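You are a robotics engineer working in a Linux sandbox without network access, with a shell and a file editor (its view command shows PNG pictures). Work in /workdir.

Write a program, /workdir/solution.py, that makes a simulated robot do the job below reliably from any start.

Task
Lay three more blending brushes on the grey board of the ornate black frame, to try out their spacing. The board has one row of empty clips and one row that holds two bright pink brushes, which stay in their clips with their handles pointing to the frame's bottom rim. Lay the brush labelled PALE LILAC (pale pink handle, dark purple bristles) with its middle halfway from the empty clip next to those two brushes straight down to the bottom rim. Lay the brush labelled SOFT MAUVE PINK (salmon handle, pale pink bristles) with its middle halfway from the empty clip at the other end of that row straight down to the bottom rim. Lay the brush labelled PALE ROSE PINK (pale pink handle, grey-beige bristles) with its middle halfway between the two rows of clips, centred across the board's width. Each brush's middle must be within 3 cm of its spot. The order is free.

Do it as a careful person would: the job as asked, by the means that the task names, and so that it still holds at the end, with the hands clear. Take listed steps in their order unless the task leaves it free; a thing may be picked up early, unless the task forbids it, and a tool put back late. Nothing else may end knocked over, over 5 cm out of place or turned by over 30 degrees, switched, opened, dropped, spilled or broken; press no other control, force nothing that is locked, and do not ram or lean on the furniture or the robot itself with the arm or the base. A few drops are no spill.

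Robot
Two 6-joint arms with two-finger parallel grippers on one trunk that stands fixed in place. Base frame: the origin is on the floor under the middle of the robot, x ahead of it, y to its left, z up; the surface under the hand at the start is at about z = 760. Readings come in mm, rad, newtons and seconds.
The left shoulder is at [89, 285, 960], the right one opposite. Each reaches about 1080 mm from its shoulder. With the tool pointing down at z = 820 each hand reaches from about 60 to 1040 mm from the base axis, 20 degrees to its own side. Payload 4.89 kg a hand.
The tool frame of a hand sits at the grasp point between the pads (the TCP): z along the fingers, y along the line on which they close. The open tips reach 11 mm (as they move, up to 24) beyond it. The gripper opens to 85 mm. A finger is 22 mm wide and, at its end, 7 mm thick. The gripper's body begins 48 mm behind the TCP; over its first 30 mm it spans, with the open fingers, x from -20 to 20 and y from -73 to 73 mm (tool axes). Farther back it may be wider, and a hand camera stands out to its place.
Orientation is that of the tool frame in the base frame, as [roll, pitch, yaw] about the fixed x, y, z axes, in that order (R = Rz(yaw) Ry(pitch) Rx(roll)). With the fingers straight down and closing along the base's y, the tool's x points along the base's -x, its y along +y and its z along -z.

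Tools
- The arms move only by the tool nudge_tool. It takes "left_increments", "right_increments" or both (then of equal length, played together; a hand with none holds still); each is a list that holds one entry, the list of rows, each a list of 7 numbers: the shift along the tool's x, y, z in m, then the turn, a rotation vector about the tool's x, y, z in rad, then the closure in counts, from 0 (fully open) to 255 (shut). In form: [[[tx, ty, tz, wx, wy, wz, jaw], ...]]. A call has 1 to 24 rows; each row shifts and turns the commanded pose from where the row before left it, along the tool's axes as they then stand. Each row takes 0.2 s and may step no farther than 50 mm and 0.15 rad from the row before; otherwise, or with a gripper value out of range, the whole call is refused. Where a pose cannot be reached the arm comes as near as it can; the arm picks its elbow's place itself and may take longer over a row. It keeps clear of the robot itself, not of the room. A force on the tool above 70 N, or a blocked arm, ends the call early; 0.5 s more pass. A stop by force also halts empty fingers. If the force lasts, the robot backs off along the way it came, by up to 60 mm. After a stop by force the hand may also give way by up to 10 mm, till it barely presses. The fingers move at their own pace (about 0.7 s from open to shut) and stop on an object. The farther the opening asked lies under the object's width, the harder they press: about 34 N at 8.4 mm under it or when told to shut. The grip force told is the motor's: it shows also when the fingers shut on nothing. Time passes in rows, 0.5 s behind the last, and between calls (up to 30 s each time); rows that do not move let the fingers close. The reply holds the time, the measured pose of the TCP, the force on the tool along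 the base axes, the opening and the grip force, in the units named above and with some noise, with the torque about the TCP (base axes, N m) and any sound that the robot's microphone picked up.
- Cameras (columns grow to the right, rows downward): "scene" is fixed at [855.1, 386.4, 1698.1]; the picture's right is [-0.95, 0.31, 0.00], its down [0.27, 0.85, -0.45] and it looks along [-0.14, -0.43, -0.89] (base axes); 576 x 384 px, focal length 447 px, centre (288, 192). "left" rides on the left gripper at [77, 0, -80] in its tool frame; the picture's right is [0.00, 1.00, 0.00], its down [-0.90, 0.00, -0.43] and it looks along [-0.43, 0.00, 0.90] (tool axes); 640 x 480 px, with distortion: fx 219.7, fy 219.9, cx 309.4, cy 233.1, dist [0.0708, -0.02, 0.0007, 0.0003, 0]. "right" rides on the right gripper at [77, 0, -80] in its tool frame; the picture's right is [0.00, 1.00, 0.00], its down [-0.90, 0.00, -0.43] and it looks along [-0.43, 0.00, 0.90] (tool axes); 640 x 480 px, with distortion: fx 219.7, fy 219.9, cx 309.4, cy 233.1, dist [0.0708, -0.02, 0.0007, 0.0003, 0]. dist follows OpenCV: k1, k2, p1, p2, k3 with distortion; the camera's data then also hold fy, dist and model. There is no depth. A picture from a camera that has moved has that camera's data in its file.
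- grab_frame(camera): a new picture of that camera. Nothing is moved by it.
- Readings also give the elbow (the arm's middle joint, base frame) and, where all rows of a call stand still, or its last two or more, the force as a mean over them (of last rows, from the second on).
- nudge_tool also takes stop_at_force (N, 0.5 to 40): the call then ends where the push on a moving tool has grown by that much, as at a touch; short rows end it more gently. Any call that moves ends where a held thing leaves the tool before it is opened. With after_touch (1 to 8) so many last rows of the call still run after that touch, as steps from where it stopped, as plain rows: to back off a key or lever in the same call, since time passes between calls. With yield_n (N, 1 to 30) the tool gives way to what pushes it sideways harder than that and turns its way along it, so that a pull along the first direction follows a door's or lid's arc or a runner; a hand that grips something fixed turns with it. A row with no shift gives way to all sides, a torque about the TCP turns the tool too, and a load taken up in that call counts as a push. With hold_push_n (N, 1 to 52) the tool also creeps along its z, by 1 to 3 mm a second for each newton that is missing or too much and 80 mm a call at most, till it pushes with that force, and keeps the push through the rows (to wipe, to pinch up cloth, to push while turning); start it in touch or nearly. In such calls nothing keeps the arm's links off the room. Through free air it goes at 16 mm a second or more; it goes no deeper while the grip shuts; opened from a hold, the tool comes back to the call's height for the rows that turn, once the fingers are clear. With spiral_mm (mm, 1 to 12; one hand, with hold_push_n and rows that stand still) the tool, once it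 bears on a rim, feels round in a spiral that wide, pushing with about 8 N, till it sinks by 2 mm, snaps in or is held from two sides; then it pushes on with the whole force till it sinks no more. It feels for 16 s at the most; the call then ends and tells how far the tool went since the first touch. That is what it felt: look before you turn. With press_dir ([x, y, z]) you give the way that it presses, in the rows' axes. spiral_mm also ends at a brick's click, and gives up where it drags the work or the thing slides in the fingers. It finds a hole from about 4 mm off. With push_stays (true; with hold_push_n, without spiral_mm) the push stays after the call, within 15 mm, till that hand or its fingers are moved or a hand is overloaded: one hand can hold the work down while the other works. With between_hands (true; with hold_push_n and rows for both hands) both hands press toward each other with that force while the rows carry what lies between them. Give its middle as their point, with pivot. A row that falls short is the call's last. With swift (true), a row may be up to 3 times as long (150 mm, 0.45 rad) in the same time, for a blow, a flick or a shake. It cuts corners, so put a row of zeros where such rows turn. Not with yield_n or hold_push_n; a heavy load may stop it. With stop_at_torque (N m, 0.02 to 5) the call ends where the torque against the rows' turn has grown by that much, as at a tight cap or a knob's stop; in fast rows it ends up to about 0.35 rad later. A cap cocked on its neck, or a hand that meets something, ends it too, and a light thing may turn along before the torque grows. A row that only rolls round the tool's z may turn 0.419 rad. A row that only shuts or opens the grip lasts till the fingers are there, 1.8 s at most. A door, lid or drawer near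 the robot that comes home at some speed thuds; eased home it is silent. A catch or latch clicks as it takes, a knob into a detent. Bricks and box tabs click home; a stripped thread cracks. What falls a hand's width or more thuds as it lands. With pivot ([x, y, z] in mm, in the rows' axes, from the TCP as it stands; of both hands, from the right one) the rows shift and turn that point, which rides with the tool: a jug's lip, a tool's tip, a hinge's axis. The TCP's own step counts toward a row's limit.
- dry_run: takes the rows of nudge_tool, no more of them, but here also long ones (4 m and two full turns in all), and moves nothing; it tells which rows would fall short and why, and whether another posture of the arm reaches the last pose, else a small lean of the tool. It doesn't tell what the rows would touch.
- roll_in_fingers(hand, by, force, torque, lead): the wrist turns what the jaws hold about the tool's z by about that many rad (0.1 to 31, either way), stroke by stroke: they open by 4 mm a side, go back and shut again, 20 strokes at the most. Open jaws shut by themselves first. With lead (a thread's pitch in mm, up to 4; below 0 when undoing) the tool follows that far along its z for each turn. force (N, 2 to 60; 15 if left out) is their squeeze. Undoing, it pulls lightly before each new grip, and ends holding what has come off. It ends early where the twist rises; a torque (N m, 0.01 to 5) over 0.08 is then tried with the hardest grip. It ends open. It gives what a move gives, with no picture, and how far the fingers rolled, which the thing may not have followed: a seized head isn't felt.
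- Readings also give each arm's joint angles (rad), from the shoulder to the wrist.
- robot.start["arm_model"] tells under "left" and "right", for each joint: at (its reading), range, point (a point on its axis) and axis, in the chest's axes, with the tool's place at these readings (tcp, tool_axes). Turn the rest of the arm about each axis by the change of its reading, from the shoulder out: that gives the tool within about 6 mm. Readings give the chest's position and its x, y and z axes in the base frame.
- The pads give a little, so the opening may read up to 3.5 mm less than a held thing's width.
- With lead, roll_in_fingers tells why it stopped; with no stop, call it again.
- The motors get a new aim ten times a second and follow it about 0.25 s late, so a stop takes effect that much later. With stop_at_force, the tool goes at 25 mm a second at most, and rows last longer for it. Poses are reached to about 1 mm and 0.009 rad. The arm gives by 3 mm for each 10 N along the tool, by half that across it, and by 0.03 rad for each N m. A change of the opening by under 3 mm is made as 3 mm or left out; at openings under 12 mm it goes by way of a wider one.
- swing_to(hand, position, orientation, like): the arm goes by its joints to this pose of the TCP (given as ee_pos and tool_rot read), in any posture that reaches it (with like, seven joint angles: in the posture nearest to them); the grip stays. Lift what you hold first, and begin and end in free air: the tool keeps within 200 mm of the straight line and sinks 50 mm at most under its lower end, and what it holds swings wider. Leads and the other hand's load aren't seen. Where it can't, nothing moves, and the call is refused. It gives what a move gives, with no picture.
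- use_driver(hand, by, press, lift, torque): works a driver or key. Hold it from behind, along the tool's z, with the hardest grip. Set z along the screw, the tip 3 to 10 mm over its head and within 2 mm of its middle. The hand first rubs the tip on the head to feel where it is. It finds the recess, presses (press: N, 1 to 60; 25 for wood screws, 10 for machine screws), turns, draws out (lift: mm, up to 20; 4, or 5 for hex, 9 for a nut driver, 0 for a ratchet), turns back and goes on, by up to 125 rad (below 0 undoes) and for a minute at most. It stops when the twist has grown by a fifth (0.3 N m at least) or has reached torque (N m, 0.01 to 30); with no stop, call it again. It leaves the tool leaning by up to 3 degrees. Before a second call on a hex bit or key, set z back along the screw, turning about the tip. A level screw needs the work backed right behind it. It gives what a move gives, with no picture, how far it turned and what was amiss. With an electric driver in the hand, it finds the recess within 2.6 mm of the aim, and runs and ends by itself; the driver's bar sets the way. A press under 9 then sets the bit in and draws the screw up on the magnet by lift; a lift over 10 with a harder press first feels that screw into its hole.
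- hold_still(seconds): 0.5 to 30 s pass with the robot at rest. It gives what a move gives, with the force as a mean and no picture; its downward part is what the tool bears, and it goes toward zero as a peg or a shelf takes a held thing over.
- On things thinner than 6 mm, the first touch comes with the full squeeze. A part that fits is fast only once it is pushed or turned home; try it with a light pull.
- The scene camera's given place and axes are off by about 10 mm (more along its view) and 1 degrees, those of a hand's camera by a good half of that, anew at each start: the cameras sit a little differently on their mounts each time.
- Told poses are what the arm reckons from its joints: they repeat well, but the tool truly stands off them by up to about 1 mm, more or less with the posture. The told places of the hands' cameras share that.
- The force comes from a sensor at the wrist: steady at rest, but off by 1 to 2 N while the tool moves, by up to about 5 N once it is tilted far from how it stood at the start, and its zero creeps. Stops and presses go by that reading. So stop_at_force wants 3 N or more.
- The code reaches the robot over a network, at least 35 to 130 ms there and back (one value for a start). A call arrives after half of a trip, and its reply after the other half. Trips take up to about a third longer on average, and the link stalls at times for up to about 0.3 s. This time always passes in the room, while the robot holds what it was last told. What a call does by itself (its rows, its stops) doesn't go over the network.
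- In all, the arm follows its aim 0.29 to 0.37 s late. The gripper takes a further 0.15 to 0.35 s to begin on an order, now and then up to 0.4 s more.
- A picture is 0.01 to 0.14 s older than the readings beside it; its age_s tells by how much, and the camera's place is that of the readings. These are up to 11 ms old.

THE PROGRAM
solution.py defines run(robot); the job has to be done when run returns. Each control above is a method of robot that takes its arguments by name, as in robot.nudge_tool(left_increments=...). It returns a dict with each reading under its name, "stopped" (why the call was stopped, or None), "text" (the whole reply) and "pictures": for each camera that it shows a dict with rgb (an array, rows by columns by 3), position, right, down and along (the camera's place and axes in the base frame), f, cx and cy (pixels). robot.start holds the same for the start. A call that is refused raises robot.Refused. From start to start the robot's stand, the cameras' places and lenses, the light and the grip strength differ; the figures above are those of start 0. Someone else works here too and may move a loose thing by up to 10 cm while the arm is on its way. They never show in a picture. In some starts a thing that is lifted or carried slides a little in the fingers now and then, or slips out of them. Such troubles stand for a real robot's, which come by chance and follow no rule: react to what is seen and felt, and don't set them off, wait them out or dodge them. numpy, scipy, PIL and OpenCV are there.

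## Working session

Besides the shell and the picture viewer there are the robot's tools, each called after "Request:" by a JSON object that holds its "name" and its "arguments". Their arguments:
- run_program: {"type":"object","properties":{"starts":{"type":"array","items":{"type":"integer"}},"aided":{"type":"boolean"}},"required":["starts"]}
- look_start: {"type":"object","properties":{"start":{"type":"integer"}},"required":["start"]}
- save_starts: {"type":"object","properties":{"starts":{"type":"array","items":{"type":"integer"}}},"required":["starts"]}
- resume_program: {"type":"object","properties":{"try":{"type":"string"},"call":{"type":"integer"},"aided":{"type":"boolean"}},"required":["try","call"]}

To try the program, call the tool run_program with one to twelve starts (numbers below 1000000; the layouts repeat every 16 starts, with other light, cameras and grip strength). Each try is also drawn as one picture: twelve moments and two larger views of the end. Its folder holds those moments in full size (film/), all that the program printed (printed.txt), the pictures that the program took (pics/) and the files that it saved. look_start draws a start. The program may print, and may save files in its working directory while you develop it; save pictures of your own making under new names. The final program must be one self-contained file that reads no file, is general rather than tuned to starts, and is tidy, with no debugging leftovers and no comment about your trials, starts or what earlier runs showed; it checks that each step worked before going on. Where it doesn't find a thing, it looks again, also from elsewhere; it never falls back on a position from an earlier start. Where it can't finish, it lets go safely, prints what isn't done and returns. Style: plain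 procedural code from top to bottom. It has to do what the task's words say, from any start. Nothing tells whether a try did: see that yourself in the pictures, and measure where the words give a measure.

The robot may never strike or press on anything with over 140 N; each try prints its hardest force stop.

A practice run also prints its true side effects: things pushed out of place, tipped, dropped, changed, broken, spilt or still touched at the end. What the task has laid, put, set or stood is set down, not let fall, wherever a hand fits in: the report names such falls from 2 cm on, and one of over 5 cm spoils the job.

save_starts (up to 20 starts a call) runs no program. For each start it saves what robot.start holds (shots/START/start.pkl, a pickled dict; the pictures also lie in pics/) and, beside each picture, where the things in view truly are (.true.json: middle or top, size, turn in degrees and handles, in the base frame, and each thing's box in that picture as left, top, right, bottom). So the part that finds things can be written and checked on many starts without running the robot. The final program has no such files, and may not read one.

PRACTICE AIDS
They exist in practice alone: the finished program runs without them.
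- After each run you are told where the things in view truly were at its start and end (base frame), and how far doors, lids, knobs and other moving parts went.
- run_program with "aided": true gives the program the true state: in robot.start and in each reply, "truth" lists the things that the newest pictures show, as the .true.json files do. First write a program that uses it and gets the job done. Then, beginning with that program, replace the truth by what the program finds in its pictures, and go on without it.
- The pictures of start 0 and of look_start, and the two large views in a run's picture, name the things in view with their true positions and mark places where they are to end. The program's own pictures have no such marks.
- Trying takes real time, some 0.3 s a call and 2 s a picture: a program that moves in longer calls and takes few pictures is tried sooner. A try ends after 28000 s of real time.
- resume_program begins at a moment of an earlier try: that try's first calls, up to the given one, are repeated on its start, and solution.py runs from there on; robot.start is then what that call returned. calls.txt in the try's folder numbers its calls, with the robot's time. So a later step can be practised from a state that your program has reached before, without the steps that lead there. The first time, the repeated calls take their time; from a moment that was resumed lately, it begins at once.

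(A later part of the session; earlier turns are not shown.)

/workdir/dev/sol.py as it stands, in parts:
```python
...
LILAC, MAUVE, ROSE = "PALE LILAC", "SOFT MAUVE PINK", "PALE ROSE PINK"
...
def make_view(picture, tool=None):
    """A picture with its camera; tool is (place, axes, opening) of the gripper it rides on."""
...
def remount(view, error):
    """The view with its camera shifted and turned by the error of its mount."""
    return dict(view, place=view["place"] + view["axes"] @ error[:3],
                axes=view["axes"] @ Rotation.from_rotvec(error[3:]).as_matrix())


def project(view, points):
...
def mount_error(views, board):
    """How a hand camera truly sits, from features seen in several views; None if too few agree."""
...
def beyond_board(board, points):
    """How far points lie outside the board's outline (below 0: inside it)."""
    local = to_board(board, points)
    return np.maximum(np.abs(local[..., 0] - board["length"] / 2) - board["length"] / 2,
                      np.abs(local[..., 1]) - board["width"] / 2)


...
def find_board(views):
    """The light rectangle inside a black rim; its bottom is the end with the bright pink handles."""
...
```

```bash
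cd /workdir && for s in 14 18; do echo == $s; grep -v -e find_brushes -e bring_over -e 'check_board' runs/006_start$s/txt.txt | sed -e 's/{origin[^}]*}//' | cut -c1-170 | awk 'NR>14'; done
```

```text
== 14
   PIC 8 left [840.9 129.5 859.5] o=85.3 816,176,772/-11/0 828,219,772/8/0 775,-279,772/9/0
25.3 measure_brush( left PALE ROSE PINK [816.6 175.8 765.5 -0.20 0.00]) -> [[816.1 176.0 770.6 -0.20 -0.00] [[827.9 219.1 770.4 0.13 -0.01] [824.7 255.7 770.0 -0.03 -0.00
25.3 choose_grasp( left V [816.1 176.0 770.6 -0.20 -0.00]) -> [0 22.6 0.44 0.44]
   PIC 9 left [805.5 178.0 828.4] o=23.1 843,162,772/-12/0 828,219,772/8/0 775,-279,772/9/0
   fit [816.1 176.0 770.6 -0.20 -0.00] -> [[834.1 164.2 770.6 -0.21 -0.00] 0.72]
29.0 pick_up( left PALE ROSE PINK [816.1 176.0 770.6 -0.20 -0.00]) -> moved
   PIC 10 left [839.8 129.6 859.9] o=84.7 843,162,772/-12/0 828,219,772/8/0 775,-279,772/9/0
   PIC 11 left [855.9 208.2 860.6] o=84.7 843,162,772/-12/0 828,219,772/8/0 775,-279,772/9/0
33.5 measure_brush( left PALE ROSE PINK [816.1 176.0 770.6 -0.20 -0.00]) -> [[842.9 162.2 770.1 -0.21 0.00] [[828.0 219.1 769.9 0.13 -0.01] [824.8 255.8 769.5 -0.03 -0.00
33.5 choose_grasp( left V [842.9 162.2 770.1 -0.21 0.00]) -> [0 22.6 0.44 0.44]
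   PIC 12 left [832.7 165.2 828.2] o=22.8 843,162,772/-12/0 828,219,772/8/0 775,-279,772/9/0
   fit [842.9 162.2 770.1 -0.21 0.00] -> [[841.3 162.3 770.1 -0.21 0.00] 0.99]
41.2 feel_down( left [831.3 164.4 788.0] -0.21) -> False
   PIC 13 left [831.9 165.0 789.5] o=22.8 843,162,772/-12/0 828,219,772/8/0 775,-279,772/9/0
   fit [841.3 162.3 770.1 -0.21 0.00] -> [[841.6 162.3 770.1 -0.21 0.00] 0.93]
43.9 pick_up( left PALE ROSE PINK [842.9 162.2 770.1 -0.21 0.00]) -> [[-1.22 -0.00 22.1] [-0.91 0.00 0.42]]
   PIC 14 left [925.3 -55.5 829.5] o=13.3 936,-61,812/-29/0 828,219,772/8/0 775,-279,772/9/0
   fit [934.5 -60.5 810.0 -0.50 0.01] -> [[934.9 -60.2 810.0 -0.51 0.01] 0.71]
52.7 feel_down( left [926.6 -54.1 786.0] -0.49) -> True
   PIC 15 left [927.3 -54.2 828.6] o=13.3 938,-60,811/-29/0 828,219,772/8/0 775,-279,772/9/0
   fit [936.9 -58.9 809.1 -0.50 0.01] -> [[936.8 -58.9 809.1 -0.49 0.01] 0.64]
59.4 feel_down( left [926.3 -54.4 786.0] -0.50) -> True
   PIC 16 left [926.3 -53.8 828.4] o=13.3 936,-60,811/-29/1 828,219,772/8/0 775,-279,772/9/0
   fit [935.7 -58.7 808.9 -0.50 0.01] -> [[936.0 -58.6 808.9 -0.50 0.01] 0.73]
65.2 feel_down( left [926.5 -54.1 786.0] -0.50) -> True
   PIC 17 left [926.6 -53.9 828.3] o=13.3 937,-59,810/-29/0 828,219,772/8/0 775,-279,772/9/0
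   fit [936.4 -58.4 808.8 -0.49 0.01] -> [[935.3 -59.0 808.8 -0.50 0.01] 0.60]
70.9 feel_down( left [926.9 -53.9 786.0] -0.49) -> True
70.9 carry_and_lay( left PALE ROSE PINK [[-1.22 -0.00 22.1] [-0.91 0.00 0.42]]) -> [935.5 -60.0 779.3 -0.50 0.01]
   PIC 18 left [905.4 -3.00 877.3] o=85.3 937,-60,781/-28/3 828,219,772/8/0 775,-279,772/9/0
   PIC 19 left [872.0 -66.9 877.1] o=84.7 937,-60,781/-28/3 828,219,772/8/0 775,-279,772/9/0
77.2 measure_brush( left PALE ROSE PINK [935.5 -60.0 779.3 -0.50 0.01]) -> [[936.6 -60.0 779.8 -0.49 -0.00] [[828.5 -119.1 777.9 0.02 -0.03] [820.7 -153.9 778.0 -0.03 -0.
77.2 off_spot(  PALE ROSE PINK [936.6 -60.0 779.8 -0.49 -0.00]) -> [2.35 5.3]
77.2 choose_grasp( left V [936.6 -60.0 779.8 -0.49 -0.00]) -> [0 22.6 0.44 0.44]
   PIC 20 left [927.1 -55.2 836.0] o=22.1 937,-60,781/-28/3 828,219,772/8/0 775,-279,772/9/0
   fit [936.6 -60.0 779.8 -0.49 -0.00] -> [[935.7 -59.5 779.8 -0.49 -0.00] 0.81]
84.2 feel_down( left [926.8 -54.7 797.7] -0.49) -> False
   PIC 21 left [927.0 -54.8 799.6] o=22.1 937,-60,781/-28/3 828,219,772/8/0 775,-279,772/9/0
   fit [935.7 -59.5 779.8 -0.49 -0.00] -> [[935.5 -59.2 779.8 -0.49 -0.00] 0.96]
86.7 pick_up( left PALE ROSE PINK [936.6 -60.0 779.8 -0.49 -0.00]) -> [[-0.37 0.00 21.8] [-0.91 0.00 0.42]]
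   PIC 22 left [925.8 -55.2 827.7] o=12.9 935,-61,810/-29/3 828,219,772/8/0 775,-279,772/9/0
   fit [934.2 -59.8 808.1 -0.50 -0.00] -> [[934.2 -59.6 808.1 -0.49 -0.00] 0.71]
92.3 feel_down( left [928.3 -54.3 786.1] -0.50) -> True
   PIC 23 left [928.6 -54.3 828.1] o=12.2 937,-60,809/-29/10 828,219,772/8/0 775,-279,772/9/0
   fit [937.1 -58.8 808.5 -0.50 0.00] -> [[927.9 -54.6 808.5 -0.56 0.00] 0.50]
97.8 feel_down( left [936.4 -58.8 786.1] -0.44) -> True
   PIC 24 left [936.8 -59.0 828.4] o=12.2 946,-64,810/-26/12 828,219,772/8/0 775,-279,772/9/0
   fit [936.1 -59.3 808.8 -0.50 0.00] -> [[943.1 -60.2 808.8 -0.44 -0.00] 0.60]
103.3 feel_down( left [929.8 -56.8 786.1] -0.50) -> True
   PIC 25 left [930.2 -57.2 828.4] o=12.2 939,-63,809/-29/11 828,219,772/8/0 775,-279,772/9/0
   fit [936.4 -58.8 808.8 -0.50 -0.00] -> [[932.0 -58.5 808.8 -0.55 -0.00] 0.51]
109.0 feel_down( left [933.9 -57.8 786.1] -0.46) -> True
109.0 carry_and_lay( left PALE ROSE PINK [[-0.37 0.00 21.8] [-0.91 0.00 0.42]]) -> [935.5 -59.3 782.8 -0.49 0.00]
   PIC 26 left [905.8 -1.90 877.8] o=85.3 937,-63,781/-32/0 828,219,772/8/0 775,-279,772/9/0
   PIC 27 left [872.2 -65.5 877.1] o=85.3 937,-63,781/-32/0 828,219,772/8/0 775,-279,772/9/0
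114.9 measure_brush( left PALE ROSE PINK [935.5 -59.3 782.8 -0.49 0.00]) -> [[937.1 -63.6 778.6 -0.55 -0.00] [[828.5 -119.2 777.9 0.02 -0.03] [820.8 -154.0 778.0 -0.03 -0
114.9 off_spot(  PALE ROSE PINK [937.1 -63.6 778.6 -0.55 -0.00]) -> [4.7 4.4]
114.9 goal_pose( left SOFT MAUVE PINK) -> [71.2 87.1 5.5 -0.31 0.00]
   PIC 28 left [866.5 183.6 858.1] o=85.3 937,-63,781/-32/0 828,219,772/8/0 775,-279,772/9/0
   PIC 29 left [856.9 262.2 860.6] o=85.3 937,-63,781/-32/0 828,219,772/8/0 775,-279,772/9/0
120.1 measure_brush( left SOFT MAUVE PINK [828.8 219.3 765.5 0.13 -0.00]) -> [[828.1 219.2 769.8 0.13 -0.01] [[824.9 255.8 769.6 -0.03 -0.01] [822.0 293.0 769.9 -0.03 0.0
120.1 choose_grasp( left V [828.1 219.2 769.8 0.13 -0.01]) -> [0 22.6 -0.01 0.00]
   PIC 30 left [827.7 219.5 825.8] o=23.1 937,-63,781/-32/0 828,219,772/8/0 775,-279,772/9/0
   fit [828.1 219.2 769.8 0.13 -0.01] -> [[827.9 219.1 769.8 0.13 -0.01] 0.99]
127.5 feel_down( left [828.2 219.2 785.4] 0.13) -> False
   PIC 31 left [828.7 219.3 787.3] o=23.1 937,-63,781/-32/0 828,219,772/8/0 775,-279,772/9/0
   fit [827.9 219.1 769.8 0.13 -0.01] -> [[828.1 219.4 769.8 0.13 -0.01] 0.97]
130.0 pick_up( left SOFT MAUVE PINK [828.1 219.2 769.8 0.13 -0.01]) -> [[-0.10 -0.00 17.5] [-1.00 0.00 -0.00]]
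   PIC 32 left [817.8 26.3 824.8] o=12.2 937,-63,781/-32/0 818,27,809/-19/1 775,-279,772/9/0
   fit [818.0 26.4 807.3 -0.31 0.01] -> [[817.7 26.6 807.3 -0.34 0.01] 0.94]
137.3 feel_down( left [819.5 25.0 784.0] -0.29) -> True
   PIC 33 left [819.6 25.5 825.9] o=12.2 937,-63,781/-32/0 820,26,810/-18/0 775,-279,772/9/0
   fit [819.4 25.8 808.4 -0.32 0.01] -> [[819.8 25.5 808.4 -0.32 0.01] 0.94]
143.1 feel_down( left [819.1 25.1 784.0] -0.29) -> True
143.1 carry_and_lay( left SOFT MAUVE PINK [[-0.10 -0.00 17.5] [-1.00 0.00 -0.00]]) -> [818.9 24.2 778.9 -0.31 0.00]
   PIC 34 left [861.6 52.7 860.3] o=85.3 937,-63,781/-32/0 819,24,781/-17/0 775,-279,772/9/0
   PIC 35 left [837.4 -25.0 860.3] o=85.3 937,-63,781/-32/0 819,24,781/-17/0 775,-279,772/9/0
149.2 measure_brush( left SOFT MAUVE PINK [818.9 24.2 778.9 -0.31 0.00]) -> [[818.4 24.9 779.0 -0.31 -0.01] [] V]
149.2 off_spot(  SOFT MAUVE PINK [818.4 24.9 779.0 -0.31 -0.01]) -> [19.4 4.8]
154.0 park( left) -> None
   PIC 36 scene [539.7 399.9 981.0] o=85.3 937,-63,781/-32/0 819,24,781/-17/0 775,-279,772/9/0
   PIC 37 right [819.1 -275.1 889.1] o=85.3 937,-63,781/-32/0 819,24,781/-17/0 775,-279,772/9/0
   PIC 38 right [862.1 -220.7 853.6] o=85.3 937,-63,781/-32/0 819,24,781/-17/0 775,-279,772/9/0
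   PIC 39 right [879.4 -72.3 838.9] o=85.3 937,-63,781/-32/0 819,24,781/-17/0 775,-279,772/9/0
   PIC 40 right [840.7 -65.6 920.3] o=85.3 937,-63,781/-32/0 819,24,781/-17/0 775,-279,772/9/0
   PIC 41 right [836.8 -208.0 853.7] o=85.3 937,-63,781/-32/0 819,24,781/-17/0 775,-279,772/9/0
166.5 mount_error([V V V V V] ) -> [1.16 3.4 -7.4 0.00 -0.01 0.02]
166.5 locate_board( [V V V V V]) -> True
   PIC 42 right [800.0 -305.3 949.4] o=85.3 937,-63,781/-32/0 819,24,781/-17/0 775,-279,772/9/0
170.6 look_for( right [PALE LILAC]) -> {PALE LILAC:[774.8 -279.5 765.5 0.13 -0.00]}
170.6 goal_pose( right PALE LILAC) -> [73.2 -20.9 5.5 0.28 0.00]
   PIC 43 right [811.4 -315.0 860.2] o=85.3 937,-63,781/-32/0 819,24,781/-17/0 775,-279,772/9/0
   PIC 44 right [801.9 -235.2 859.3] o=85.3 937,-63,781/-32/0 819,24,781/-17/0 775,-279,772/9/0
175.3 measure_brush( right PALE LILAC [774.8 -279.5 765.5 0.13 -0.00]) -> [[774.8 -278.7 763.5 0.15 -0.05] [[777.5 -343.5 766.1 -0.02 -0.00] [776.0 -372.4 766.2 0.01 -0.0
175.3 choose_grasp( right V [774.8 -278.7 763.5 0.15 -0.05]) -> [6 20.2 -0.05 0.00]
   PIC 45 right [781.8 -278.1 826.9] o=20.4 937,-63,781/-32/0 819,24,781/-17/0 775,-279,772/9/0
   fit [774.8 -278.7 763.5 0.15 -0.05] -> [[774.8 -278.3 763.5 0.16 -0.05] 0.90]
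183.1 feel_down( right [782.0 -277.2 779.2] 0.16) -> True
   PIC 46 right [782.0 -276.6 786.2] o=20.4 937,-63,781/-32/0 819,24,781/-17/0 775,-279,772/9/0
   fit [774.8 -278.3 763.5 0.16 -0.05] -> [[775.0 -278.6 763.5 0.15 -0.05] 0.91]
185.5 pick_up( right PALE LILAC [774.8 -278.7 763.5 0.15 -0.05]) -> [[6.0 -0.00 23.2] [-1.00 -0.00 0.00]]
   PIC 47 right [825.0 -78.3 824.4] o=10.5 937,-63,781/-32/0 819,24,781/-17/0 819,-80,810/15/3
   fit [819.3 -80.1 801.2 0.28 -0.00] -> [[818.7 -79.7 801.2 0.28 -0.00] 1.00]
193.4 feel_down( right [827.2 -79.1 789.7] 0.28) -> True
193.4 carry_and_lay( right PALE LILAC [[6.0 -0.00 23.2] [-1.00 -0.00 0.00]]) -> [821.3 -80.1 772.7 0.28 -0.01]
   PIC 48 right [862.2 -109.7 859.7] o=84.7 937,-63,781/-32/0 819,24,781/-17/0 821,-81,781/15/0
   PIC 49 right [841.4 -33.0 860.0] o=84.7 937,-63,781/-32/0 819,24,781/-17/0 821,-81,781/15/0
199.3 measure_brush( right PALE LILAC [821.3 -80.1 772.7 0.28 -0.01]) -> [[821.0 -80.8 773.5 0.27 -0.04] [[821.6 -154.2 775.4 -0.03 -0.01] [829.2 -119.3 775.4 0.03 -0.01]
199.3 off_spot(  PALE LILAC [821.0 -80.8 773.5 0.27 -0.04]) -> [19.5 0.95]
   PIC 50 right [873.9 -59.6 898.4] o=84.7 937,-63,781/-32/0 819,24,781/-17/0 821,-81,781/15/0
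   fit [937.1 -63.6 778.6 -0.55 -0.00] -> [[934.9 -63.4 778.6 -0.55 -0.00] 0.97]
202.8 off_spot(  PALE ROSE PINK [934.9 -63.4 778.6 -0.55 -0.00]) -> [3.8 4.4]
   fit [818.4 24.9 779.0 -0.31 -0.01] -> [[818.5 23.4 779.0 -0.31 -0.01] 0.97]
202.8 off_spot(  SOFT MAUVE PINK [818.5 23.4 779.0 -0.31 -0.01]) -> [21.3 4.8]
   fit [821.0 -80.8 773.5 0.27 -0.04] -> [[820.6 -81.2 773.5 0.26 -0.04] 0.74]
202.8 off_spot(  PALE LILAC [820.6 -81.2 773.5 0.26 -0.04]) -> [19.5 0.95]
206.6 park( right) -> None
== 18
   PIC 8 left [838.4 129.4 859.2] o=85.2 816,176,772/-11/0 828,219,772/8/0 775,-279,772/9/0
26.3 measure_brush( left PALE ROSE PINK [815.6 175.6 765.5 -0.20 -0.00]) -> [[815.0 175.7 766.1 -0.20 0.01] [[827.0 219.1 766.0 0.13 -0.01] [823.7 255.7 765.9 -0.03 0.00]
26.3 choose_grasp( left V [815.0 175.7 766.1 -0.20 0.01]) -> [0 22.6 0.45 0.44]
   PIC 9 left [804.8 178.0 829.0] o=22.8 816,176,772/-11/0 828,219,772/8/0 775,-279,772/9/0
   fit [815.0 175.7 766.1 -0.20 0.01] -> [[816.0 175.8 766.1 -0.20 0.01] 0.97]
34.5 feel_down( left [805.7 177.8 784.0] -0.20) -> True
   PIC 10 left [805.7 178.1 787.5] o=22.8 816,176,772/-11/0 828,219,772/8/0 775,-279,772/9/0
   fit [816.0 175.8 766.1 -0.20 0.01] -> [[816.6 175.5 766.1 -0.19 0.01] 0.96]
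37.1 pick_up( left PALE ROSE PINK [815.0 175.7 766.1 -0.20 0.01]) -> [[-0.76 -0.00 24.2] [-0.91 0.01 0.42]]
STOP stopped in row 5 (left hand): the held thing left the tool; the commanded pose is now the measured one
41.6 carry_and_lay( left PALE ROSE PINK [[-0.76 -0.00 24.2] [-0.91 0.01 0.42]]) -> [867.0 72.5 806.7 -0.33 0.00]
   PIC 11 left [869.2 31.5 863.3] o=85.2 835,160,768/6/133 828,219,772/8/0 775,-279,772/9/0
   PIC 12 left [894.2 104.9 863.5] o=85.2 835,160,768/6/133 828,219,772/8/0 775,-279,772/9/0
   PIC 13 left [858.4 71.9 949.9] o=85.2 835,160,768/6/133 828,219,772/8/0 775,-279,772/9/0
   PIC 14 left [873.5 117.4 859.9] o=85.2 835,160,768/6/133 828,219,772/8/0 775,-279,772/9/0
   PIC 15 left [862.6 197.4 860.5] o=85.2 835,160,768/6/133 828,219,772/8/0 775,-279,772/9/0
54.6 measure_brush( left PALE ROSE PINK [867.0 72.5 806.7 -0.33 0.00]) -> [[834.3 155.8 770.0 0.09 0.13] [[826.9 219.0 765.6 0.13 -0.02] [823.6 256.0 765.2 -0.03 -0.01]] 
54.6 choose_grasp( left V [834.3 155.8 770.0 0.09 0.13]) -> [0 22.6 0.48 0.44]
   PIC 16 left [823.9 154.6 828.5] o=22.8 835,160,768/6/133 828,219,772/8/0 775,-279,772/9/0
   fit [834.3 155.8 770.0 0.09 0.13] -> [[836.4 155.7 770.3 0.11 0.13] 0.48]
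61.8 feel_down( left [825.4 154.5 788.2] 0.11) -> False
   PIC 17 left [825.5 154.5 790.9] o=22.8 835,160,768/6/133 828,219,772/8/0 775,-279,772/9/0
   fit [836.4 155.7 770.3 0.11 0.13] -> [[836.9 156.6 770.3 0.11 0.13] 0.53]
64.4 pick_up( left PALE ROSE PINK [834.3 155.8 770.0 0.09 0.13]) -> [[-0.91 0.00 23.5] [-0.94 0.00 0.33]]
   PIC 18 left [921.3 -56.2 828.8] o=7.7 932,-54,809/-29/90 828,219,772/8/0 775,-279,772/9/0
   fit [930.8 -61.4 808.0 -0.51 0.10] -> [[924.2 -56.8 807.1 -0.61 0.10] 0.39]
72.3 feel_down( left [928.5 -60.0 788.2] -0.39) -> True
72.3 carry_and_lay( left PALE ROSE PINK [[-0.91 0.00 23.5] [-0.94 0.00 0.33]]) -> [931.1 -59.8 777.9 -0.49 0.09]
   PIC 19 left [866.6 -65.8 876.7] o=84.8 939,-56,780/-23/91 828,219,772/8/0 775,-279,772/9/0
   PIC 20 left [901.0 -2.70 877.4] o=84.8 939,-56,780/-23/91 828,219,772/8/0 775,-279,772/9/0
   PIC 21 left [850.4 -8.4 963.7] o=84.8 939,-56,780/-23/91 828,219,772/8/0 775,-279,772/9/0
   PIC 22 left [891.2 11.0 877.3] o=84.8 939,-56,780/-23/91 828,219,772/8/0 775,-279,772/9/0
   PIC 23 left [871.1 -58.0 876.1] o=84.8 939,-56,780/-23/91 828,219,772/8/0 775,-279,772/9/0
   PIC 24 left [858.4 -16.5 961.4] o=84.8 939,-56,780/-23/91 828,219,772/8/0 775,-279,772/9/0
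   PIC 25 left [905.8 2.60 873.2] o=84.8 939,-56,780/-23/91 828,219,772/8/0 775,-279,772/9/0
   PIC 26 left [870.1 -56.8 875.6] o=84.8 939,-56,780/-23/91 828,219,772/8/0 775,-279,772/9/0
   PIC 27 left [811.8 -47.6 953.3] o=84.8 939,-56,780/-23/91 828,219,772/8/0 775,-279,772/9/0
   PIC 28 left [872.4 -57.4 876.5] o=84.8 939,-56,780/-23/91 828,219,772/8/0 775,-279,772/9/0
   PIC 29 left [893.6 11.5 876.6] o=84.8 939,-56,780/-23/91 828,219,772/8/0 775,-279,772/9/0
101.6 measure_brush( left PALE ROSE PINK [931.1 -59.8 777.9 -0.49 0.09]) -> [[923.9 -58.6 779.6 -0.31 0.02] [[828.8 -119.8 774.6 0.03 -0.02] [820.9 -155.1 774.1 -0.02 -0.
101.6 off_spot(  PALE ROSE PINK [923.9 -58.6 779.6 -0.31 0.02]) -> [7.5 5.9]
101.6 choose_grasp( left V [923.9 -58.6 779.6 -0.31 0.02]) -> [0 22.6 0.45 0.44]
   PIC 30 left [913.3 -55.6 834.7] o=22.4 939,-56,780/-23/91 828,219,772/8/0 775,-279,772/9/0
   fit [923.9 -58.6 779.6 -0.31 0.02] -> [[906.8 -52.6 779.3 -0.26 0.02] 0.42]
104.7 pick_up( left PALE ROSE PINK [923.9 -58.6 779.6 -0.31 0.02]) -> moved
   PIC 31 left [870.4 -58.2 876.4] o=85.2 939,-56,780/-23/91 828,219,772/8/0 775,-279,772/9/0
   PIC 32 left [891.2 10.1 876.9] o=85.2 939,-56,780/-23/91 828,219,772/8/0 775,-279,772/9/0
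109.4 measure_brush( left PALE ROSE PINK [923.9 -58.6 779.6 -0.31 0.02]) -> [[918.4 -56.3 779.9 -0.30 0.03] [[828.5 -119.7 774.5 0.03 -0.01] [820.6 -155.1 773.9 -0.02 -0.
109.4 off_spot(  PALE ROSE PINK [918.4 -56.3 779.9 -0.30 0.03]) -> [13.1 6.8]
109.4 choose_grasp( left V [918.4 -56.3 779.9 -0.30 0.03]) -> [0 22.6 0.46 0.44]
   PIC 33 left [908.4 -53.5 836.2] o=22.4 939,-56,780/-23/91 828,219,772/8/0 775,-279,772/9/0
   fit [918.4 -56.3 779.9 -0.30 0.03] -> [[912.8 -54.1 779.7 -0.27 0.03] 0.39]
113.2 pick_up( left PALE ROSE PINK [918.4 -56.3 779.9 -0.30 0.03]) -> moved
   PIC 34 left [865.7 -55.3 876.5] o=85.2 939,-56,780/-23/91 828,219,772/8/0 775,-279,772/9/0
   PIC 35 left [900.9 4.9 873.7] o=85.2 939,-56,780/-23/91 828,219,772/8/0 775,-279,772/9/0
   PIC 36 left [852.1 -15.3 961.5] o=85.2 939,-56,780/-23/91 828,219,772/8/0 775,-279,772/9/0
   PIC 37 left [893.0 10.4 876.2] o=85.2 939,-56,780/-23/91 828,219,772/8/0 775,-279,772/9/0
   PIC 38 left [873.1 -57.7 876.2] o=85.2 939,-56,780/-23/91 828,219,772/8/0 775,-279,772/9/0
   PIC 39 left [859.5 -18.0 961.3] o=85.2 939,-56,780/-23/91 828,219,772/8/0 775,-279,772/9/0
   PIC 40 left [892.6 11.1 877.1] o=85.2 939,-56,780/-23/91 828,219,772/8/0 775,-279,772/9/0
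   PIC 41 left [871.4 -58.3 876.2] o=85.2 939,-56,780/-23/91 828,219,772/8/0 775,-279,772/9/0
   PIC 42 left [814.0 -46.6 952.4] o=85.2 939,-56,780/-23/91 828,219,772/8/0 775,-279,772/9/0
   PIC 43 left [871.8 -58.2 875.7] o=85.2 939,-56,780/-23/91 828,219,772/8/0 775,-279,772/9/0
   PIC 44 left [894.8 9.7 877.3] o=85.2 939,-56,780/-23/91 828,219,772/8/0 775,-279,772/9/0
141.6 measure_brush( left PALE ROSE PINK [918.4 -56.3 779.9 -0.30 0.03]) -> [[923.8 -58.5 779.9 -0.31 0.03] [[828.7 -119.8 774.6 0.03 -0.02] [820.6 -155.1 774.1 -0.02 -0.
141.6 off_spot(  PALE ROSE PINK [923.8 -58.5 779.9 -0.31 0.03]) -> [7.7 6.7]
141.6 goal_pose( left SOFT MAUVE PINK) -> [71.5 87.6 5.5 -0.31 0.00]
   PIC 45 left [864.7 183.3 860.5] o=85.2 939,-56,780/-23/91 828,219,772/8/0 775,-279,772/9/0
   PIC 46 left [853.6 262.0 859.3] o=85.2 939,-56,780/-23/91 828,219,772/8/0 775,-279,772/9/0
146.4 measure_brush( left SOFT MAUVE PINK [827.3 219.0 765.5 0.13 -0.00]) -> [[827.1 218.9 766.5 0.13 -0.01] [[823.9 255.5 766.3 -0.03 -0.01] [821.1 292.6 766.6 -0.02 -0.
146.4 choose_grasp( left V [827.1 218.9 766.5 0.13 -0.01]) -> [0 22.6 -0.01 0.00]
   PIC 47 left [827.6 220.0 826.5] o=22.8 939,-56,780/-23/91 828,219,772/8/0 775,-279,772/9/0
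   fit [827.1 218.9 766.5 0.13 -0.01] -> [[827.1 219.0 766.5 0.13 -0.01] 0.99]
155.3 feel_down( left [827.2 219.0 782.1] 0.13) -> True
   PIC 48 left [826.6 217.7 785.3] o=22.8 939,-56,780/-23/91 828,219,772/8/0 775,-279,772/9/0
   fit [827.1 219.0 766.5 0.13 -0.01] -> [[827.0 219.3 766.5 0.14 -0.01] 0.99]
158.0 pick_up( left SOFT MAUVE PINK [827.1 218.9 766.5 0.13 -0.01]) -> [[-0.47 0.00 18.9] [-1.00 0.00 0.00]]
   PIC 49 left [818.1 27.3 825.1] o=12.1 939,-56,780/-23/91 817,28,811/-18/0 775,-279,772/9/0
   fit [818.5 27.2 806.2 -0.32 -0.00] -> [[816.0 28.0 806.2 -0.33 -0.00] 0.90]
165.8 feel_down( left [820.8 26.2 785.4] -0.30) -> True
165.8 carry_and_lay( left SOFT MAUVE PINK [[-0.47 0.00 18.9] [-1.00 0.00 0.00]]) -> [818.7 26.6 775.3 -0.31 0.00]
   PIC 50 left [861.1 54.1 859.9] o=84.8 939,-56,780/-23/91 820,27,781/-17/0 775,-279,772/9/0
   PIC 51 left [836.5 -22.0 859.8] o=84.8 939,-56,780/-23/91 820,27,781/-17/0 775,-279,772/9/0
172.0 measure_brush( left SOFT MAUVE PINK [818.7 26.6 775.3 -0.31 0.00]) -> [[818.2 27.2 775.8 -0.31 -0.00] [] V]
172.0 off_spot(  SOFT MAUVE PINK [818.2 27.2 775.8 -0.31 -0.00]) -> [19.1 1.29]
176.7 park( left) -> None
   PIC 52 scene [538.5 400.1 977.3] o=84.8 939,-56,780/-23/91 820,27,781/-17/0 775,-279,772/9/0
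   PIC 53 right [828.1 -278.1 888.0] o=85.2 939,-56,780/-23/91 820,27,781/-17/0 775,-279,772/9/0
   PIC 54 right [872.6 -223.6 854.7] o=85.2 939,-56,780/-23/91 820,27,781/-17/0 775,-279,772/9/0
   PIC 55 right [885.3 -73.4 838.5] o=85.2 939,-56,780/-23/91 820,27,781/-17/0 775,-279,772/9/0
   PIC 56 right [848.1 -67.8 918.6] o=85.2 939,-56,780/-23/91 820,27,781/-17/0 775,-279,772/9/0
   PIC 57 right [844.3 -209.9 853.8] o=85.2 939,-56,780/-23/91 820,27,781/-17/0 775,-279,772/9/0
190.0 mount_error([V V V V V] ) -> [4.4 -0.87 -8.2 -0.00 0.01 0.00]
190.0 locate_board( [V V V V V]) -> True
   PIC 58 right [799.2 -304.6 950.0] o=85.2 939,-56,780/-23/91 820,27,781/-17/0 775,-279,772/9/0
194.2 look_for( right [PALE LILAC]) -> {PALE LILAC:[774.9 -279.5 765.5 0.13 0.00]}
194.2 goal_pose( right PALE LILAC) -> [72.5 -20.9 5.5 0.31 0.00]
   PIC 59 right [811.8 -316.4 859.3] o=85.2 939,-56,780/-23/91 820,27,781/-17/0 775,-279,772/9/0
   PIC 60 right [801.4 -235.7 860.0] o=85.2 939,-56,780/-23/91 820,27,781/-17/0 775,-279,772/9/0
199.2 measure_brush( right PALE LILAC [774.9 -279.5 765.5 0.13 0.00]) -> [[774.8 -278.9 762.8 0.15 -0.05] [[777.7 -343.2 766.3 -0.02 -0.00] [776.1 -372.1 766.4 0.01 -0.00
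199.2 choose_grasp( right V [774.8 -278.9 762.8 0.15 -0.05]) -> [12 18.2 -0.05 0.00]
   PIC 61 right [788.3 -277.3 826.3] o=18.4 939,-56,780/-23/91 820,27,781/-17/0 775,-279,772/9/0
   fit [774.8 -278.9 762.8 0.15 -0.05] -> [[775.0 -278.6 762.8 0.15 -0.05] 0.88]
207.4 feel_down( right [788.0 -276.6 778.2] 0.15) -> True
   PIC 62 right [787.9 -276.4 785.6] o=18.4 939,-56,780/-23/91 820,27,781/-17/0 775,-279,772/9/0
   fit [775.0 -278.6 762.8 0.15 -0.05] -> [[774.7 -278.4 762.8 0.16 -0.05] 0.90]
210.2 pick_up( right PALE LILAC [774.8 -278.9 762.8 0.15 -0.05]) -> [[12.2 0.00 23.4] [-1.00 0.00 0.00]]
   PIC 63 right [831.1 -77.0 824.9] o=8.8 939,-56,780/-23/91 820,27,781/-17/0 819,-81,810/18/3
   fit [819.6 -80.9 801.5 0.31 0.00] -> [[818.8 -80.2 801.5 0.31 0.00] 0.71]
218.2 feel_down( right [832.5 -78.0 789.9] 0.31) -> True
218.2 carry_and_lay( right PALE LILAC [[12.2 0.00 23.4] [-1.00 0.00 0.00]]) -> [820.4 -80.9 771.8 0.31 -0.00]
   PIC 64 right [862.8 -110.2 859.8] o=85.2 939,-56,780/-23/91 820,27,781/-17/0 821,-82,781/17/0
   PIC 65 right [839.0 -33.1 859.2] o=85.2 939,-56,780/-23/91 820,27,781/-17/0 821,-82,781/17/0
224.5 measure_brush( right PALE LILAC [820.4 -80.9 771.8 0.31 -0.00]) -> [[820.4 -82.0 772.5 0.30 -0.04] [[821.7 -154.3 774.7 -0.02 -0.01] [829.4 -119.4 774.6 0.03 -0.01]
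224.5 off_spot(  PALE LILAC [820.4 -82.0 772.5 0.30 -0.04]) -> [19.2 -0.21]
   PIC 66 right [874.2 -60.5 899.3] o=85.2 939,-56,780/-23/91 820,27,781/-17/0 821,-82,781/17/0
   fit [923.8 -58.5 779.9 -0.31 0.03] -> [[927.6 -59.7 780.0 -0.32 0.03] 0.48]
227.8 off_spot(  PALE ROSE PINK [927.6 -59.7 780.0 -0.32 0.03]) -> [4.1 6.8]
   fit [818.2 27.2 775.8 -0.31 -0.00] -> [[819.0 26.8 775.8 -0.31 -0.00] 0.97]
227.8 off_spot(  SOFT MAUVE PINK [819.0 26.8 775.8 -0.31 -0.00]) -> [19.3 1.29]
   fit [820.4 -82.0 772.5 0.30 -0.04] -> [[820.2 -82.5 772.5 0.29 -0.04] 0.70]
227.8 off_spot(  PALE LILAC [820.2 -82.5 772.5 0.29 -0.04]) -> [18.9 -0.21]
231.5 park( right) -> None
```

```bash
cd /workdir && cat dev/mont.py && sed -n 1,30p dev/t1.py
```

```text
import cv2,numpy as np,pickle,sys
L=pickle.load(open(sys.argv[1]+'/log.pkl','rb'))
ims=[L[int(i)][2]['rgb'][:,:,::-1] for i in sys.argv[2:]]
ims=[cv2.resize(i,(512,384),interpolation=cv2.INTER_AREA) for i in ims]
ims+= [ims[0]*0]*(-len(ims)%3)
cv2.imwrite('dev/a.png',np.vstack([np.hstack(ims[i:i+3]) for i in range(0,len(ims),3)]))
import sys,glob,pickle,time
from p1 import *
np.set_printoptions(precision=1,suppress=True,linewidth=220)
def load(d):
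    L=pickle.load(open(d+'/log.pkl','rb'));out=[]
    for h,r,c in L:
        tool=None if h=='scene' else (np.array(r[h+'_ee_pos']),Rotation.from_euler('xyz',r[h+'_tool_rot']).as_matrix(),r[h+'_opening'])
        out.append(dict(make_view(c,tool),cam=h,tag=r['tag'],truth=r['truth'],i=r['i']))
    return out
if __name__=='__main__':
  E={}
  for d in sorted(glob.glob('runs/004_*')):
    V=load(d);g=np.array(V[0]['truth'][1]['top'])
    b0=find_board(V[:1])
    for h in ('left','right'):
        S=[v for v in V if v['cam']==h and v['tag']=='survey'];t=time.time()
        e=mount_error(S,b0);E[d,h]=e
        S=[remount(v,e) for v in S];b=find_board(S)
        if b is None: print('none');b=b0
        b,sh=fit_board(S,b,True)
        pk=[np.r_[g+[26,-73,6],-.02,0],np.r_[g+[33,-38,6],.03,0]]+[np.r_[S[0]['truth'][k]['centre'],np.radians(S[0]['truth'][k]['yaw']),0] for k in (2,4)]
        c=find_clips(S,b,pk)
        print(d[14:],h,(b['origin']-g)[:2],np.array([np.degrees(b['yaw']),b['length'],b['width'],sh*100]),round(time.time()-t,1))
        if h=='left':print('      ',' '.join('%.1f,%.1f(%d)'%(*(on_board(b,*x[:2])-g+[846,-32,0])[:2],x[2]*100) for x in sorted(c,key=lambda x:(x[0]>180,x[1]))))
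  pickle.dump(E,open('dev/E.pkl','wb'))
```

```bash
cd /workdir && cat > dev/ld.py <<'E'
import sys,glob,pickle,time
sys.path.insert(0,'dev')
from sol import *
np.set_printoptions(precision=2,suppress=True,linewidth=220)
def load(d,idx=None):
    L=pickle.load(open(d+'/log.pkl','rb'));out={}
    for k,(h,r,c) in enumerate(L):
        if idx is not None and k not in idx: continue
        tool=None if h=='scene' else (np.array(r[h+'_ee_pos']),Rotation.from_euler('xyz',r[h+'_tool_rot']).as_matrix(),r[h+'_opening'])
        v=make_view(c,tool)
        if r.get('mount') is not None: v=remount(v,r['mount'])
        out[k]=dict(v,cam=h,truth=r['truth'],rgb=c['rgb'],mount=r.get('mount'))
    return out
def crop(v,p,r=110,size=400):
    c=project(v,np.array([p],float))[0]
    M=np.array([[size/2/r,0,size/2-c[0]*size/2/r],[0,size/2/r,size/2-c[1]*size/2/r]])
    return cv2.warpAffine(np.ascontiguousarray(v['rgb'][:,:,::-1]),M,(size,size),flags=cv2.INTER_CUBIC),M
def tile(ims,n=4):
    ims=list(ims)+[ims[0]*0]*(-len(ims)%n)
    cv2.imwrite('dev/a.png',np.vstack([np.hstack(ims[i:i+n]) for i in range(0,len(ims),n)]))
E
cat > dev/q.py <<'E'
from ld import *
I=[8,14,15,16,18,19,20,30]
V=load('runs/006_start18',I)
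print(V[14]['truth'][2]); print(V[19]['truth'][2]); print(V[8]['truth'][2])
tile([crop(V[i],V[i]['truth'][2]['centre'],130 if i not in (16,18,30) else 180)[0] for i in I])
E
python3 dev/q.py
```

```text
{'name': 'blending brush', 'centre': [835.0, 160.0, 768.0], 'size': [149.0, 23.0, 24.0], 'yaw': 6.0, 'tilt': 133, 'foot_top_z': [744.0, 792.0]}
{'name': 'blending brush', 'centre': [939.0, -56.0, 780.0], 'size': [149.0, 23.0, 24.0], 'yaw': -23.0, 'tilt': 91, 'foot_top_z': [766.0, 793.0]}
{'name': 'blending brush', 'centre': [816.0, 176.0, 772.0], 'size': [149.0, 23.0, 24.0], 'yaw': -11.0, 'tilt': 0, 'foot_top_z': [760.0, 783.0]}
```

View /workdir/dev/a.png

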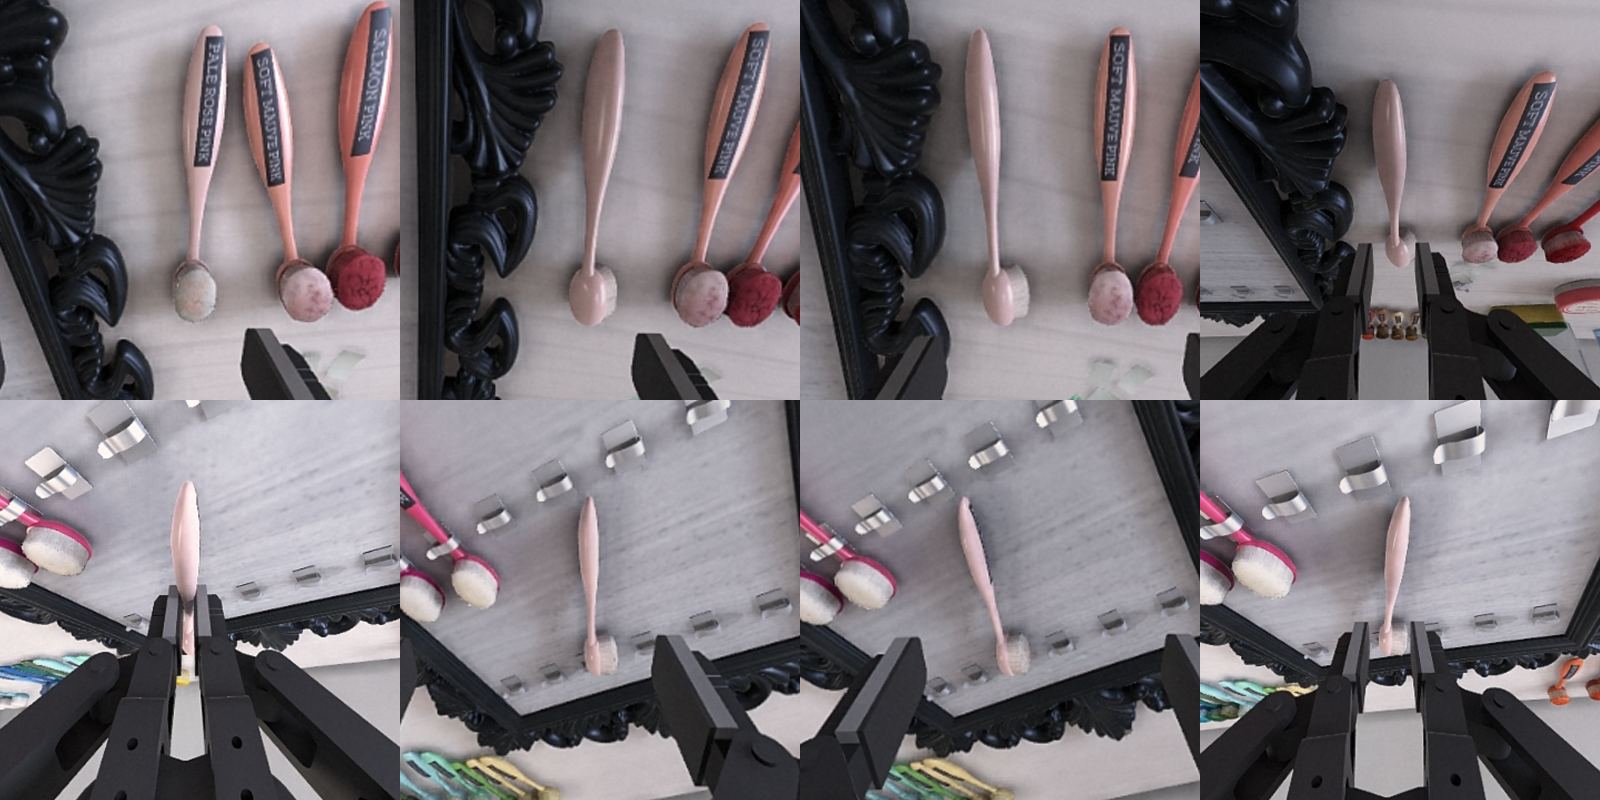

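```bash
cd /workdir
cp dev/p1.py dev/p1_v1.py; cp dev/p2.py dev/p2_v1.py
for s in 13 14 15 16 17 18 19 20; do echo $s $(grep -e mount_error runs/006_start$s/txt.txt | sed 's/.*->//') $(grep measure_brush runs/006_start$s/txt.txt | sed 's/.*-> \[\[//' | awk '{print $3"/"$5}'); done
cat > dev/q.py <<'E'
from ld import *
import sol
for s in (14,13,16,19):
  d='runs/006_start%d'%s
  V=load(d,range(6)); b=find_board([V[0]]); S=[V[i] for i in range(1,6)]
  keep={}
  rf=sol.robust_fit
  def spy(m,*a):
    keep['m']=m; return rf(m,*a)
  sol.robust_fit=spy
  e=mount_error(S,b); sol.robust_fit=rf
  cl=dict(zip(keep['m'].__code__.co_freevars,[c.cell_contents for c in keep['m'].__closure__]))
  g,p=cl['crossings'](e); let=cl['lettering']; ok=np.abs(g)<0.8
  print(s,e,len(g),ok.sum(),(let&ok).sum())
  bins=np.arange(-4,26,2)
  print('  bins ',bins); print('  beside',np.histogram(p[let&ok,2]-760,bins)[0]); ins=beyond_board(b,p)<0
  print('  board ',np.histogram(p[ins&ok,2]-760,bins)[0]); print('  frame ',np.histogram(p[~ins&~let&ok,2]-760,bins)[0])
E
python3 dev/q.py
```

```text
13 [-2.81 1.83 -10.7 0.00 -0.00 -0.01] [2.43 -0.83 18.8 0.00 0.01 0.01] 763.4/0.00] 772.4/-0.00] 764.6/-0.02] 775.3/0.00] 761.5/-0.04] 771.8/-0.03]
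14 [-2.20 -0.84 -2.68 0.00 -0.00 0.01] [1.16 3.4 -7.4 0.00 -0.01 0.02] 770.6/-0.00] 770.1/0.00] 779.8/-0.00] 778.6/-0.00] 769.8/-0.01] 779.0/-0.01] 763.5/-0.05] 773.5/-0.04]
15 [2.70 -0.42 -1.46 0.01 0.01 -0.00] [-0.76 0.91 3.6 0.00 0.01 -0.00] 766.9/-0.00] 775.4/0.01] 766.8/-0.01] 776.0/-0.00] 763.9/-0.05] 773.4/-0.04]
16 [2.50 1.02 -0.35 0.00 0.00 -0.00] [-1.76 -0.18 -3.8 -0.01 0.00 0.00] 768.0/-0.00] 778.3/0.00] 769.0/-0.01] 767.9/-0.02] 778.1/-0.00] 763.3/-0.05] 773.0/-0.02]
17 [-6.4 -0.11 -9.3 0.00 0.00 0.01] [4.3 0.42 5.6 -0.02 0.01 -0.01] 765.7/0.01] 774.8/-0.00] 770.5/-0.01] 775.8/-0.01] 775.3/-0.01] 762.8/-0.03] 772.2/-0.03]
18 [1.87 -4.7 -6.9 0.00 -0.00 0.01] [4.4 -0.87 -8.2 -0.00 0.01 0.00] 766.1/0.01] 770.0/0.13] 779.6/0.02] 779.9/0.03] 779.9/0.03] 766.5/-0.01] 775.8/-0.00] 762.8/-0.05] 772.5/-0.04]
19 [-2.08 -4.7 -16.1 -0.01 -0.00 -0.00] [0.37 -0.70 7.9 -0.00 0.00 -0.00] 766.6/0.00] 766.4/0.00] 776.1/0.01] 767.5/-0.01] 775.8/0.00] 763.9/-0.04] 774.7/-0.01]
20 [3.5 5.1 4.7 -0.00 0.02 -0.00] [4.7 -4.1 2.12 0.01 -0.00 -0.00] 768.8/0.01] 768.9/0.00] 777.9/-0.00] 767.7/-0.02] 778.0/-0.01] 765.8/-0.02] 778.2/-0.02]
14 [-2.2  -0.84 -2.68  0.   -0.    0.01] 435 278 31
  bins  [-4 -2  0  2  4  6  8 10 12 14 16 18 20 22 24]
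  beside [0 0 0 2 5 3 3 3 4 8 1 0 0 0]
  board  [ 0  0  0  0  0  0  0  1 11  8 10 30 12 14]
  frame  [ 0  0  0  0  2  2 13 15 33 39 24 19  6  3]
13 [ -2.81   1.83 -10.71   0.    -0.    -0.01] 309 181 31
  bins  [-4 -2  0  2  4  6  8 10 12 14 16 18 20 22 24]
  beside [0 3 2 0 1 2 5 8 2 0 0 1 2 3]
  board  [ 1  0  0  1  6  3  6  7  8 20  4  2  0  0]
  frame  [ 0  2  5  5  9  9 15 23 13  4  2  0  0  0]
16 [ 2.5   1.02 -0.35  0.    0.   -0.  ] 474 262 43
  bins  [-4 -2  0  2  4  6  8 10 12 14 16 18 20 22 24]
  beside [0 0 2 7 2 2 5 6 5 7 0 0 1 0]
  board  [ 0  0  0  0  0  1  2  7  8  7 21 14 15 11]
  frame  [ 0  0  1  3  3  8  6  9 34 17 23 16 10  1]
19 [ -2.08  -4.7  -16.09  -0.01  -0.    -0.  ] 468 295 74
  bins  [-4 -2  0  2  4  6  8 10 12 14 16 18 20 22 24]
  beside [ 0  2  5  5  4  9 11 19 13  1  2  1  1  0]
  board  [ 0  0  0  1  1  1  5 16 14 20 22 10  4  0]
  frame  [ 1  0  0  0  2  2 16 23 41 20 11  8  1  1]
```

```bash
cd /workdir && grep -v -e find_brushes -e bring_over runs/006_start20/txt.txt | cut -c1-170 | tail -32 | head -22
cat > dev/q.py <<'E'
from ld import *
ims=[]
for s,I in ((20,[39,40,41]),(19,[39,40,41])):
  V=load('runs/006_start%d'%s,I)
  print(V[I[0]]['truth'][0],V[I[0]]['truth'][4])
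  ims+=[crop(V[i],V[i]['truth'][0]['centre'],130,520)[0] for i in I]
tile(ims,3)
for s in range(13,21):
  j=pickle.load(open('runs/006_start%d/job.pkl'%s,'rb')); c=j['layout']['clips']
  print(s,c[:4].ravel(),j['goals'][LILAC],j['goals'][MAUVE])
E
python3 dev/q.py
```

```text
   PIC 33 right [848.2 -254.1 950.3] o=85.1 985,-10,781/-24/2 852,63,781/44/13 825,-229,772/9/0
113.4 look_for( right [PALE LILAC]) -> {PALE LILAC:[825.2 -229.4 765.5 0.15 0.00]}
113.4 goal_pose( right PALE LILAC) -> [73.2 -23.3 5.5 0.31 0.00]
   PIC 34 right [863.1 -265.0 859.4] o=85.1 985,-10,781/-24/2 852,63,781/44/13 825,-229,772/9/0
   PIC 35 right [850.3 -185.0 860.3] o=85.1 985,-10,781/-24/2 852,63,781/44/13 825,-229,772/9/0
118.3 measure_brush( right PALE LILAC [825.2 -229.4 765.5 0.15 0.00]) -> [[825.1 -229.0 765.8 0.15 -0.02] [[827.7 -293.8 767.1 -0.02 0.00] [826.2 -322.4 767.5 0.01 0.01] 
118.3 choose_grasp( right V [825.1 -229.0 765.8 0.15 -0.02]) -> [6 20.2 -0.02 0.00]
   PIC 36 right [831.3 -228.2 825.6] o=20.5 985,-10,781/-24/2 852,63,781/44/13 825,-229,772/9/0
   fit [825.1 -229.0 765.8 0.15 -0.02] -> [[825.2 -229.1 765.8 0.15 -0.02] 0.96]
125.9 feel_down( right [831.7 -228.1 781.4] 0.15) -> True
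   PIC 37 right [832.2 -228.3 785.8] o=20.5 985,-10,781/-24/2 852,63,781/44/13 825,-229,772/9/0
   fit [825.2 -229.1 765.8 0.15 -0.02] -> [[824.8 -228.8 765.8 0.15 -0.02] 0.91]
128.2 pick_up( right PALE LILAC [825.1 -229.0 765.8 0.15 -0.02]) -> [[7.0 0.00 20.1] [-1.00 0.00 0.00]]
   PIC 38 right [876.5 -31.4 825.4] o=9.9 985,-10,781/-24/2 852,63,781/44/13 870,-33,811/18/1
   fit [870.0 -33.6 805.2 0.31 0.00] -> [[871.5 -31.1 805.2 0.41 0.00] 0.48]
132.1 check_board( right V) -> {origin:[797.8 -10.0 769.0] yaw:-0.01 length:308.1 width:250.1}
135.8 feel_down( right [876.0 -34.6 786.6] 0.21) -> True
135.8 carry_and_lay( right PALE LILAC [[7.0 0.00 20.1] [-1.00 0.00 0.00]]) -> [871.5 -33.4 778.0 0.31 -0.01]
   PIC 39 right [898.4 -68.9 863.0] o=85.1 985,-10,781/-24/2 852,63,781/44/13 868,-29,782/14/43
   PIC 40 right [860.0 -2.70 865.9] o=85.1 985,-10,781/-24/2 852,63,781/44/13 868,-29,782/14/43
141.7 measure_brush( right PALE LILAC [871.5 -33.4 778.0 0.31 -0.01]) -> [[868.9 -32.9 778.2 0.24 -0.02] [[871.6 -104.9 774.9 -0.03 -0.01] [879.3 -69.8 774.9 0.03 -0.01] 
141.7 check_board( right V) -> {origin:[798.1 -10.0 769.0] yaw:-0.00 length:308.1 width:250.1}
{'name': 'blending brush', 'centre': [868.0, -29.0, 782.0], 'size': [149.0, 25.0, 24.0], 'yaw': 14.0, 'tilt': 43, 'foot_top_z': [763.0, 800.0]} {'name': 'blending brush', 'centre': [852.0, 63.0, 781.0], 'size': [149.0, 25.0, 24.0], 'yaw': 44.0, 'tilt': 13, 'foot_top_z': [766.0, 796.0]}
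{'name': 'blending brush', 'centre': [821.0, -32.0, 781.0], 'size': [149.0, 25.0, 24.0], 'yaw': 17.0, 'tilt': 0, 'foot_top_z': [769.0, 793.0]} {'name': 'blending brush', 'centre': [820.0, 77.0, 781.0], 'size': [149.0, 25.0, 24.0], 'yaw': -17.0, 'tilt': 0, 'foot_top_z': [769.0, 793.0]}
13 [108.  -26.5 107.   14.5 107.   52.  106.5  93.5] [ 71.   -18.5    5.5    0.28   0.  ] [70.25 85.5   5.5  -0.28  0.  ]
14 [110.5 -26.9 109.   10.1 108.5  50.1 108.5  95.1] [ 73.25 -20.9    5.5    0.28   0.  ] [71.25 87.1   5.5  -0.31  0.  ]
15 [109.   -25.88 107.5   13.62 108.    51.62 107.    93.12] [ 72.5  -19.88   5.5    0.31   0.  ] [71.5  87.12  5.5  -0.31  0.  ]
16 [110.5  -28.43 109.    11.57 109.5   51.57 108.5   95.07] [ 73.25 -22.43   5.5    0.31   0.  ] [71.25 88.07  5.5  -0.31  0.  ]
17 [109.5 -25.7 108.   11.8 108.   51.8 108.   91.3] [ 71.75 -17.7    5.5    0.24   0.  ] [53.   73.3   5.5   0.77  0.  ]
18 [109.   -26.88 107.5   13.12 108.    52.62 107.    93.62] [ 72.5  -20.88   5.5    0.31   0.  ] [71.5  87.62  5.5  -0.31  0.  ]
19 [108.5  -26.93 107.5   13.07 108.5   52.57 107.    93.57] [ 72.25 -20.93   5.5    0.31   0.  ] [71.5  87.57  5.5  -0.31  0.  ]
20 [110.5  -29.32 109.    10.68 108.    51.18 106.5   90.68] [ 73.25 -23.32   5.5    0.31   0.  ] [53.25 74.68  5.5   0.77  0.  ]
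```

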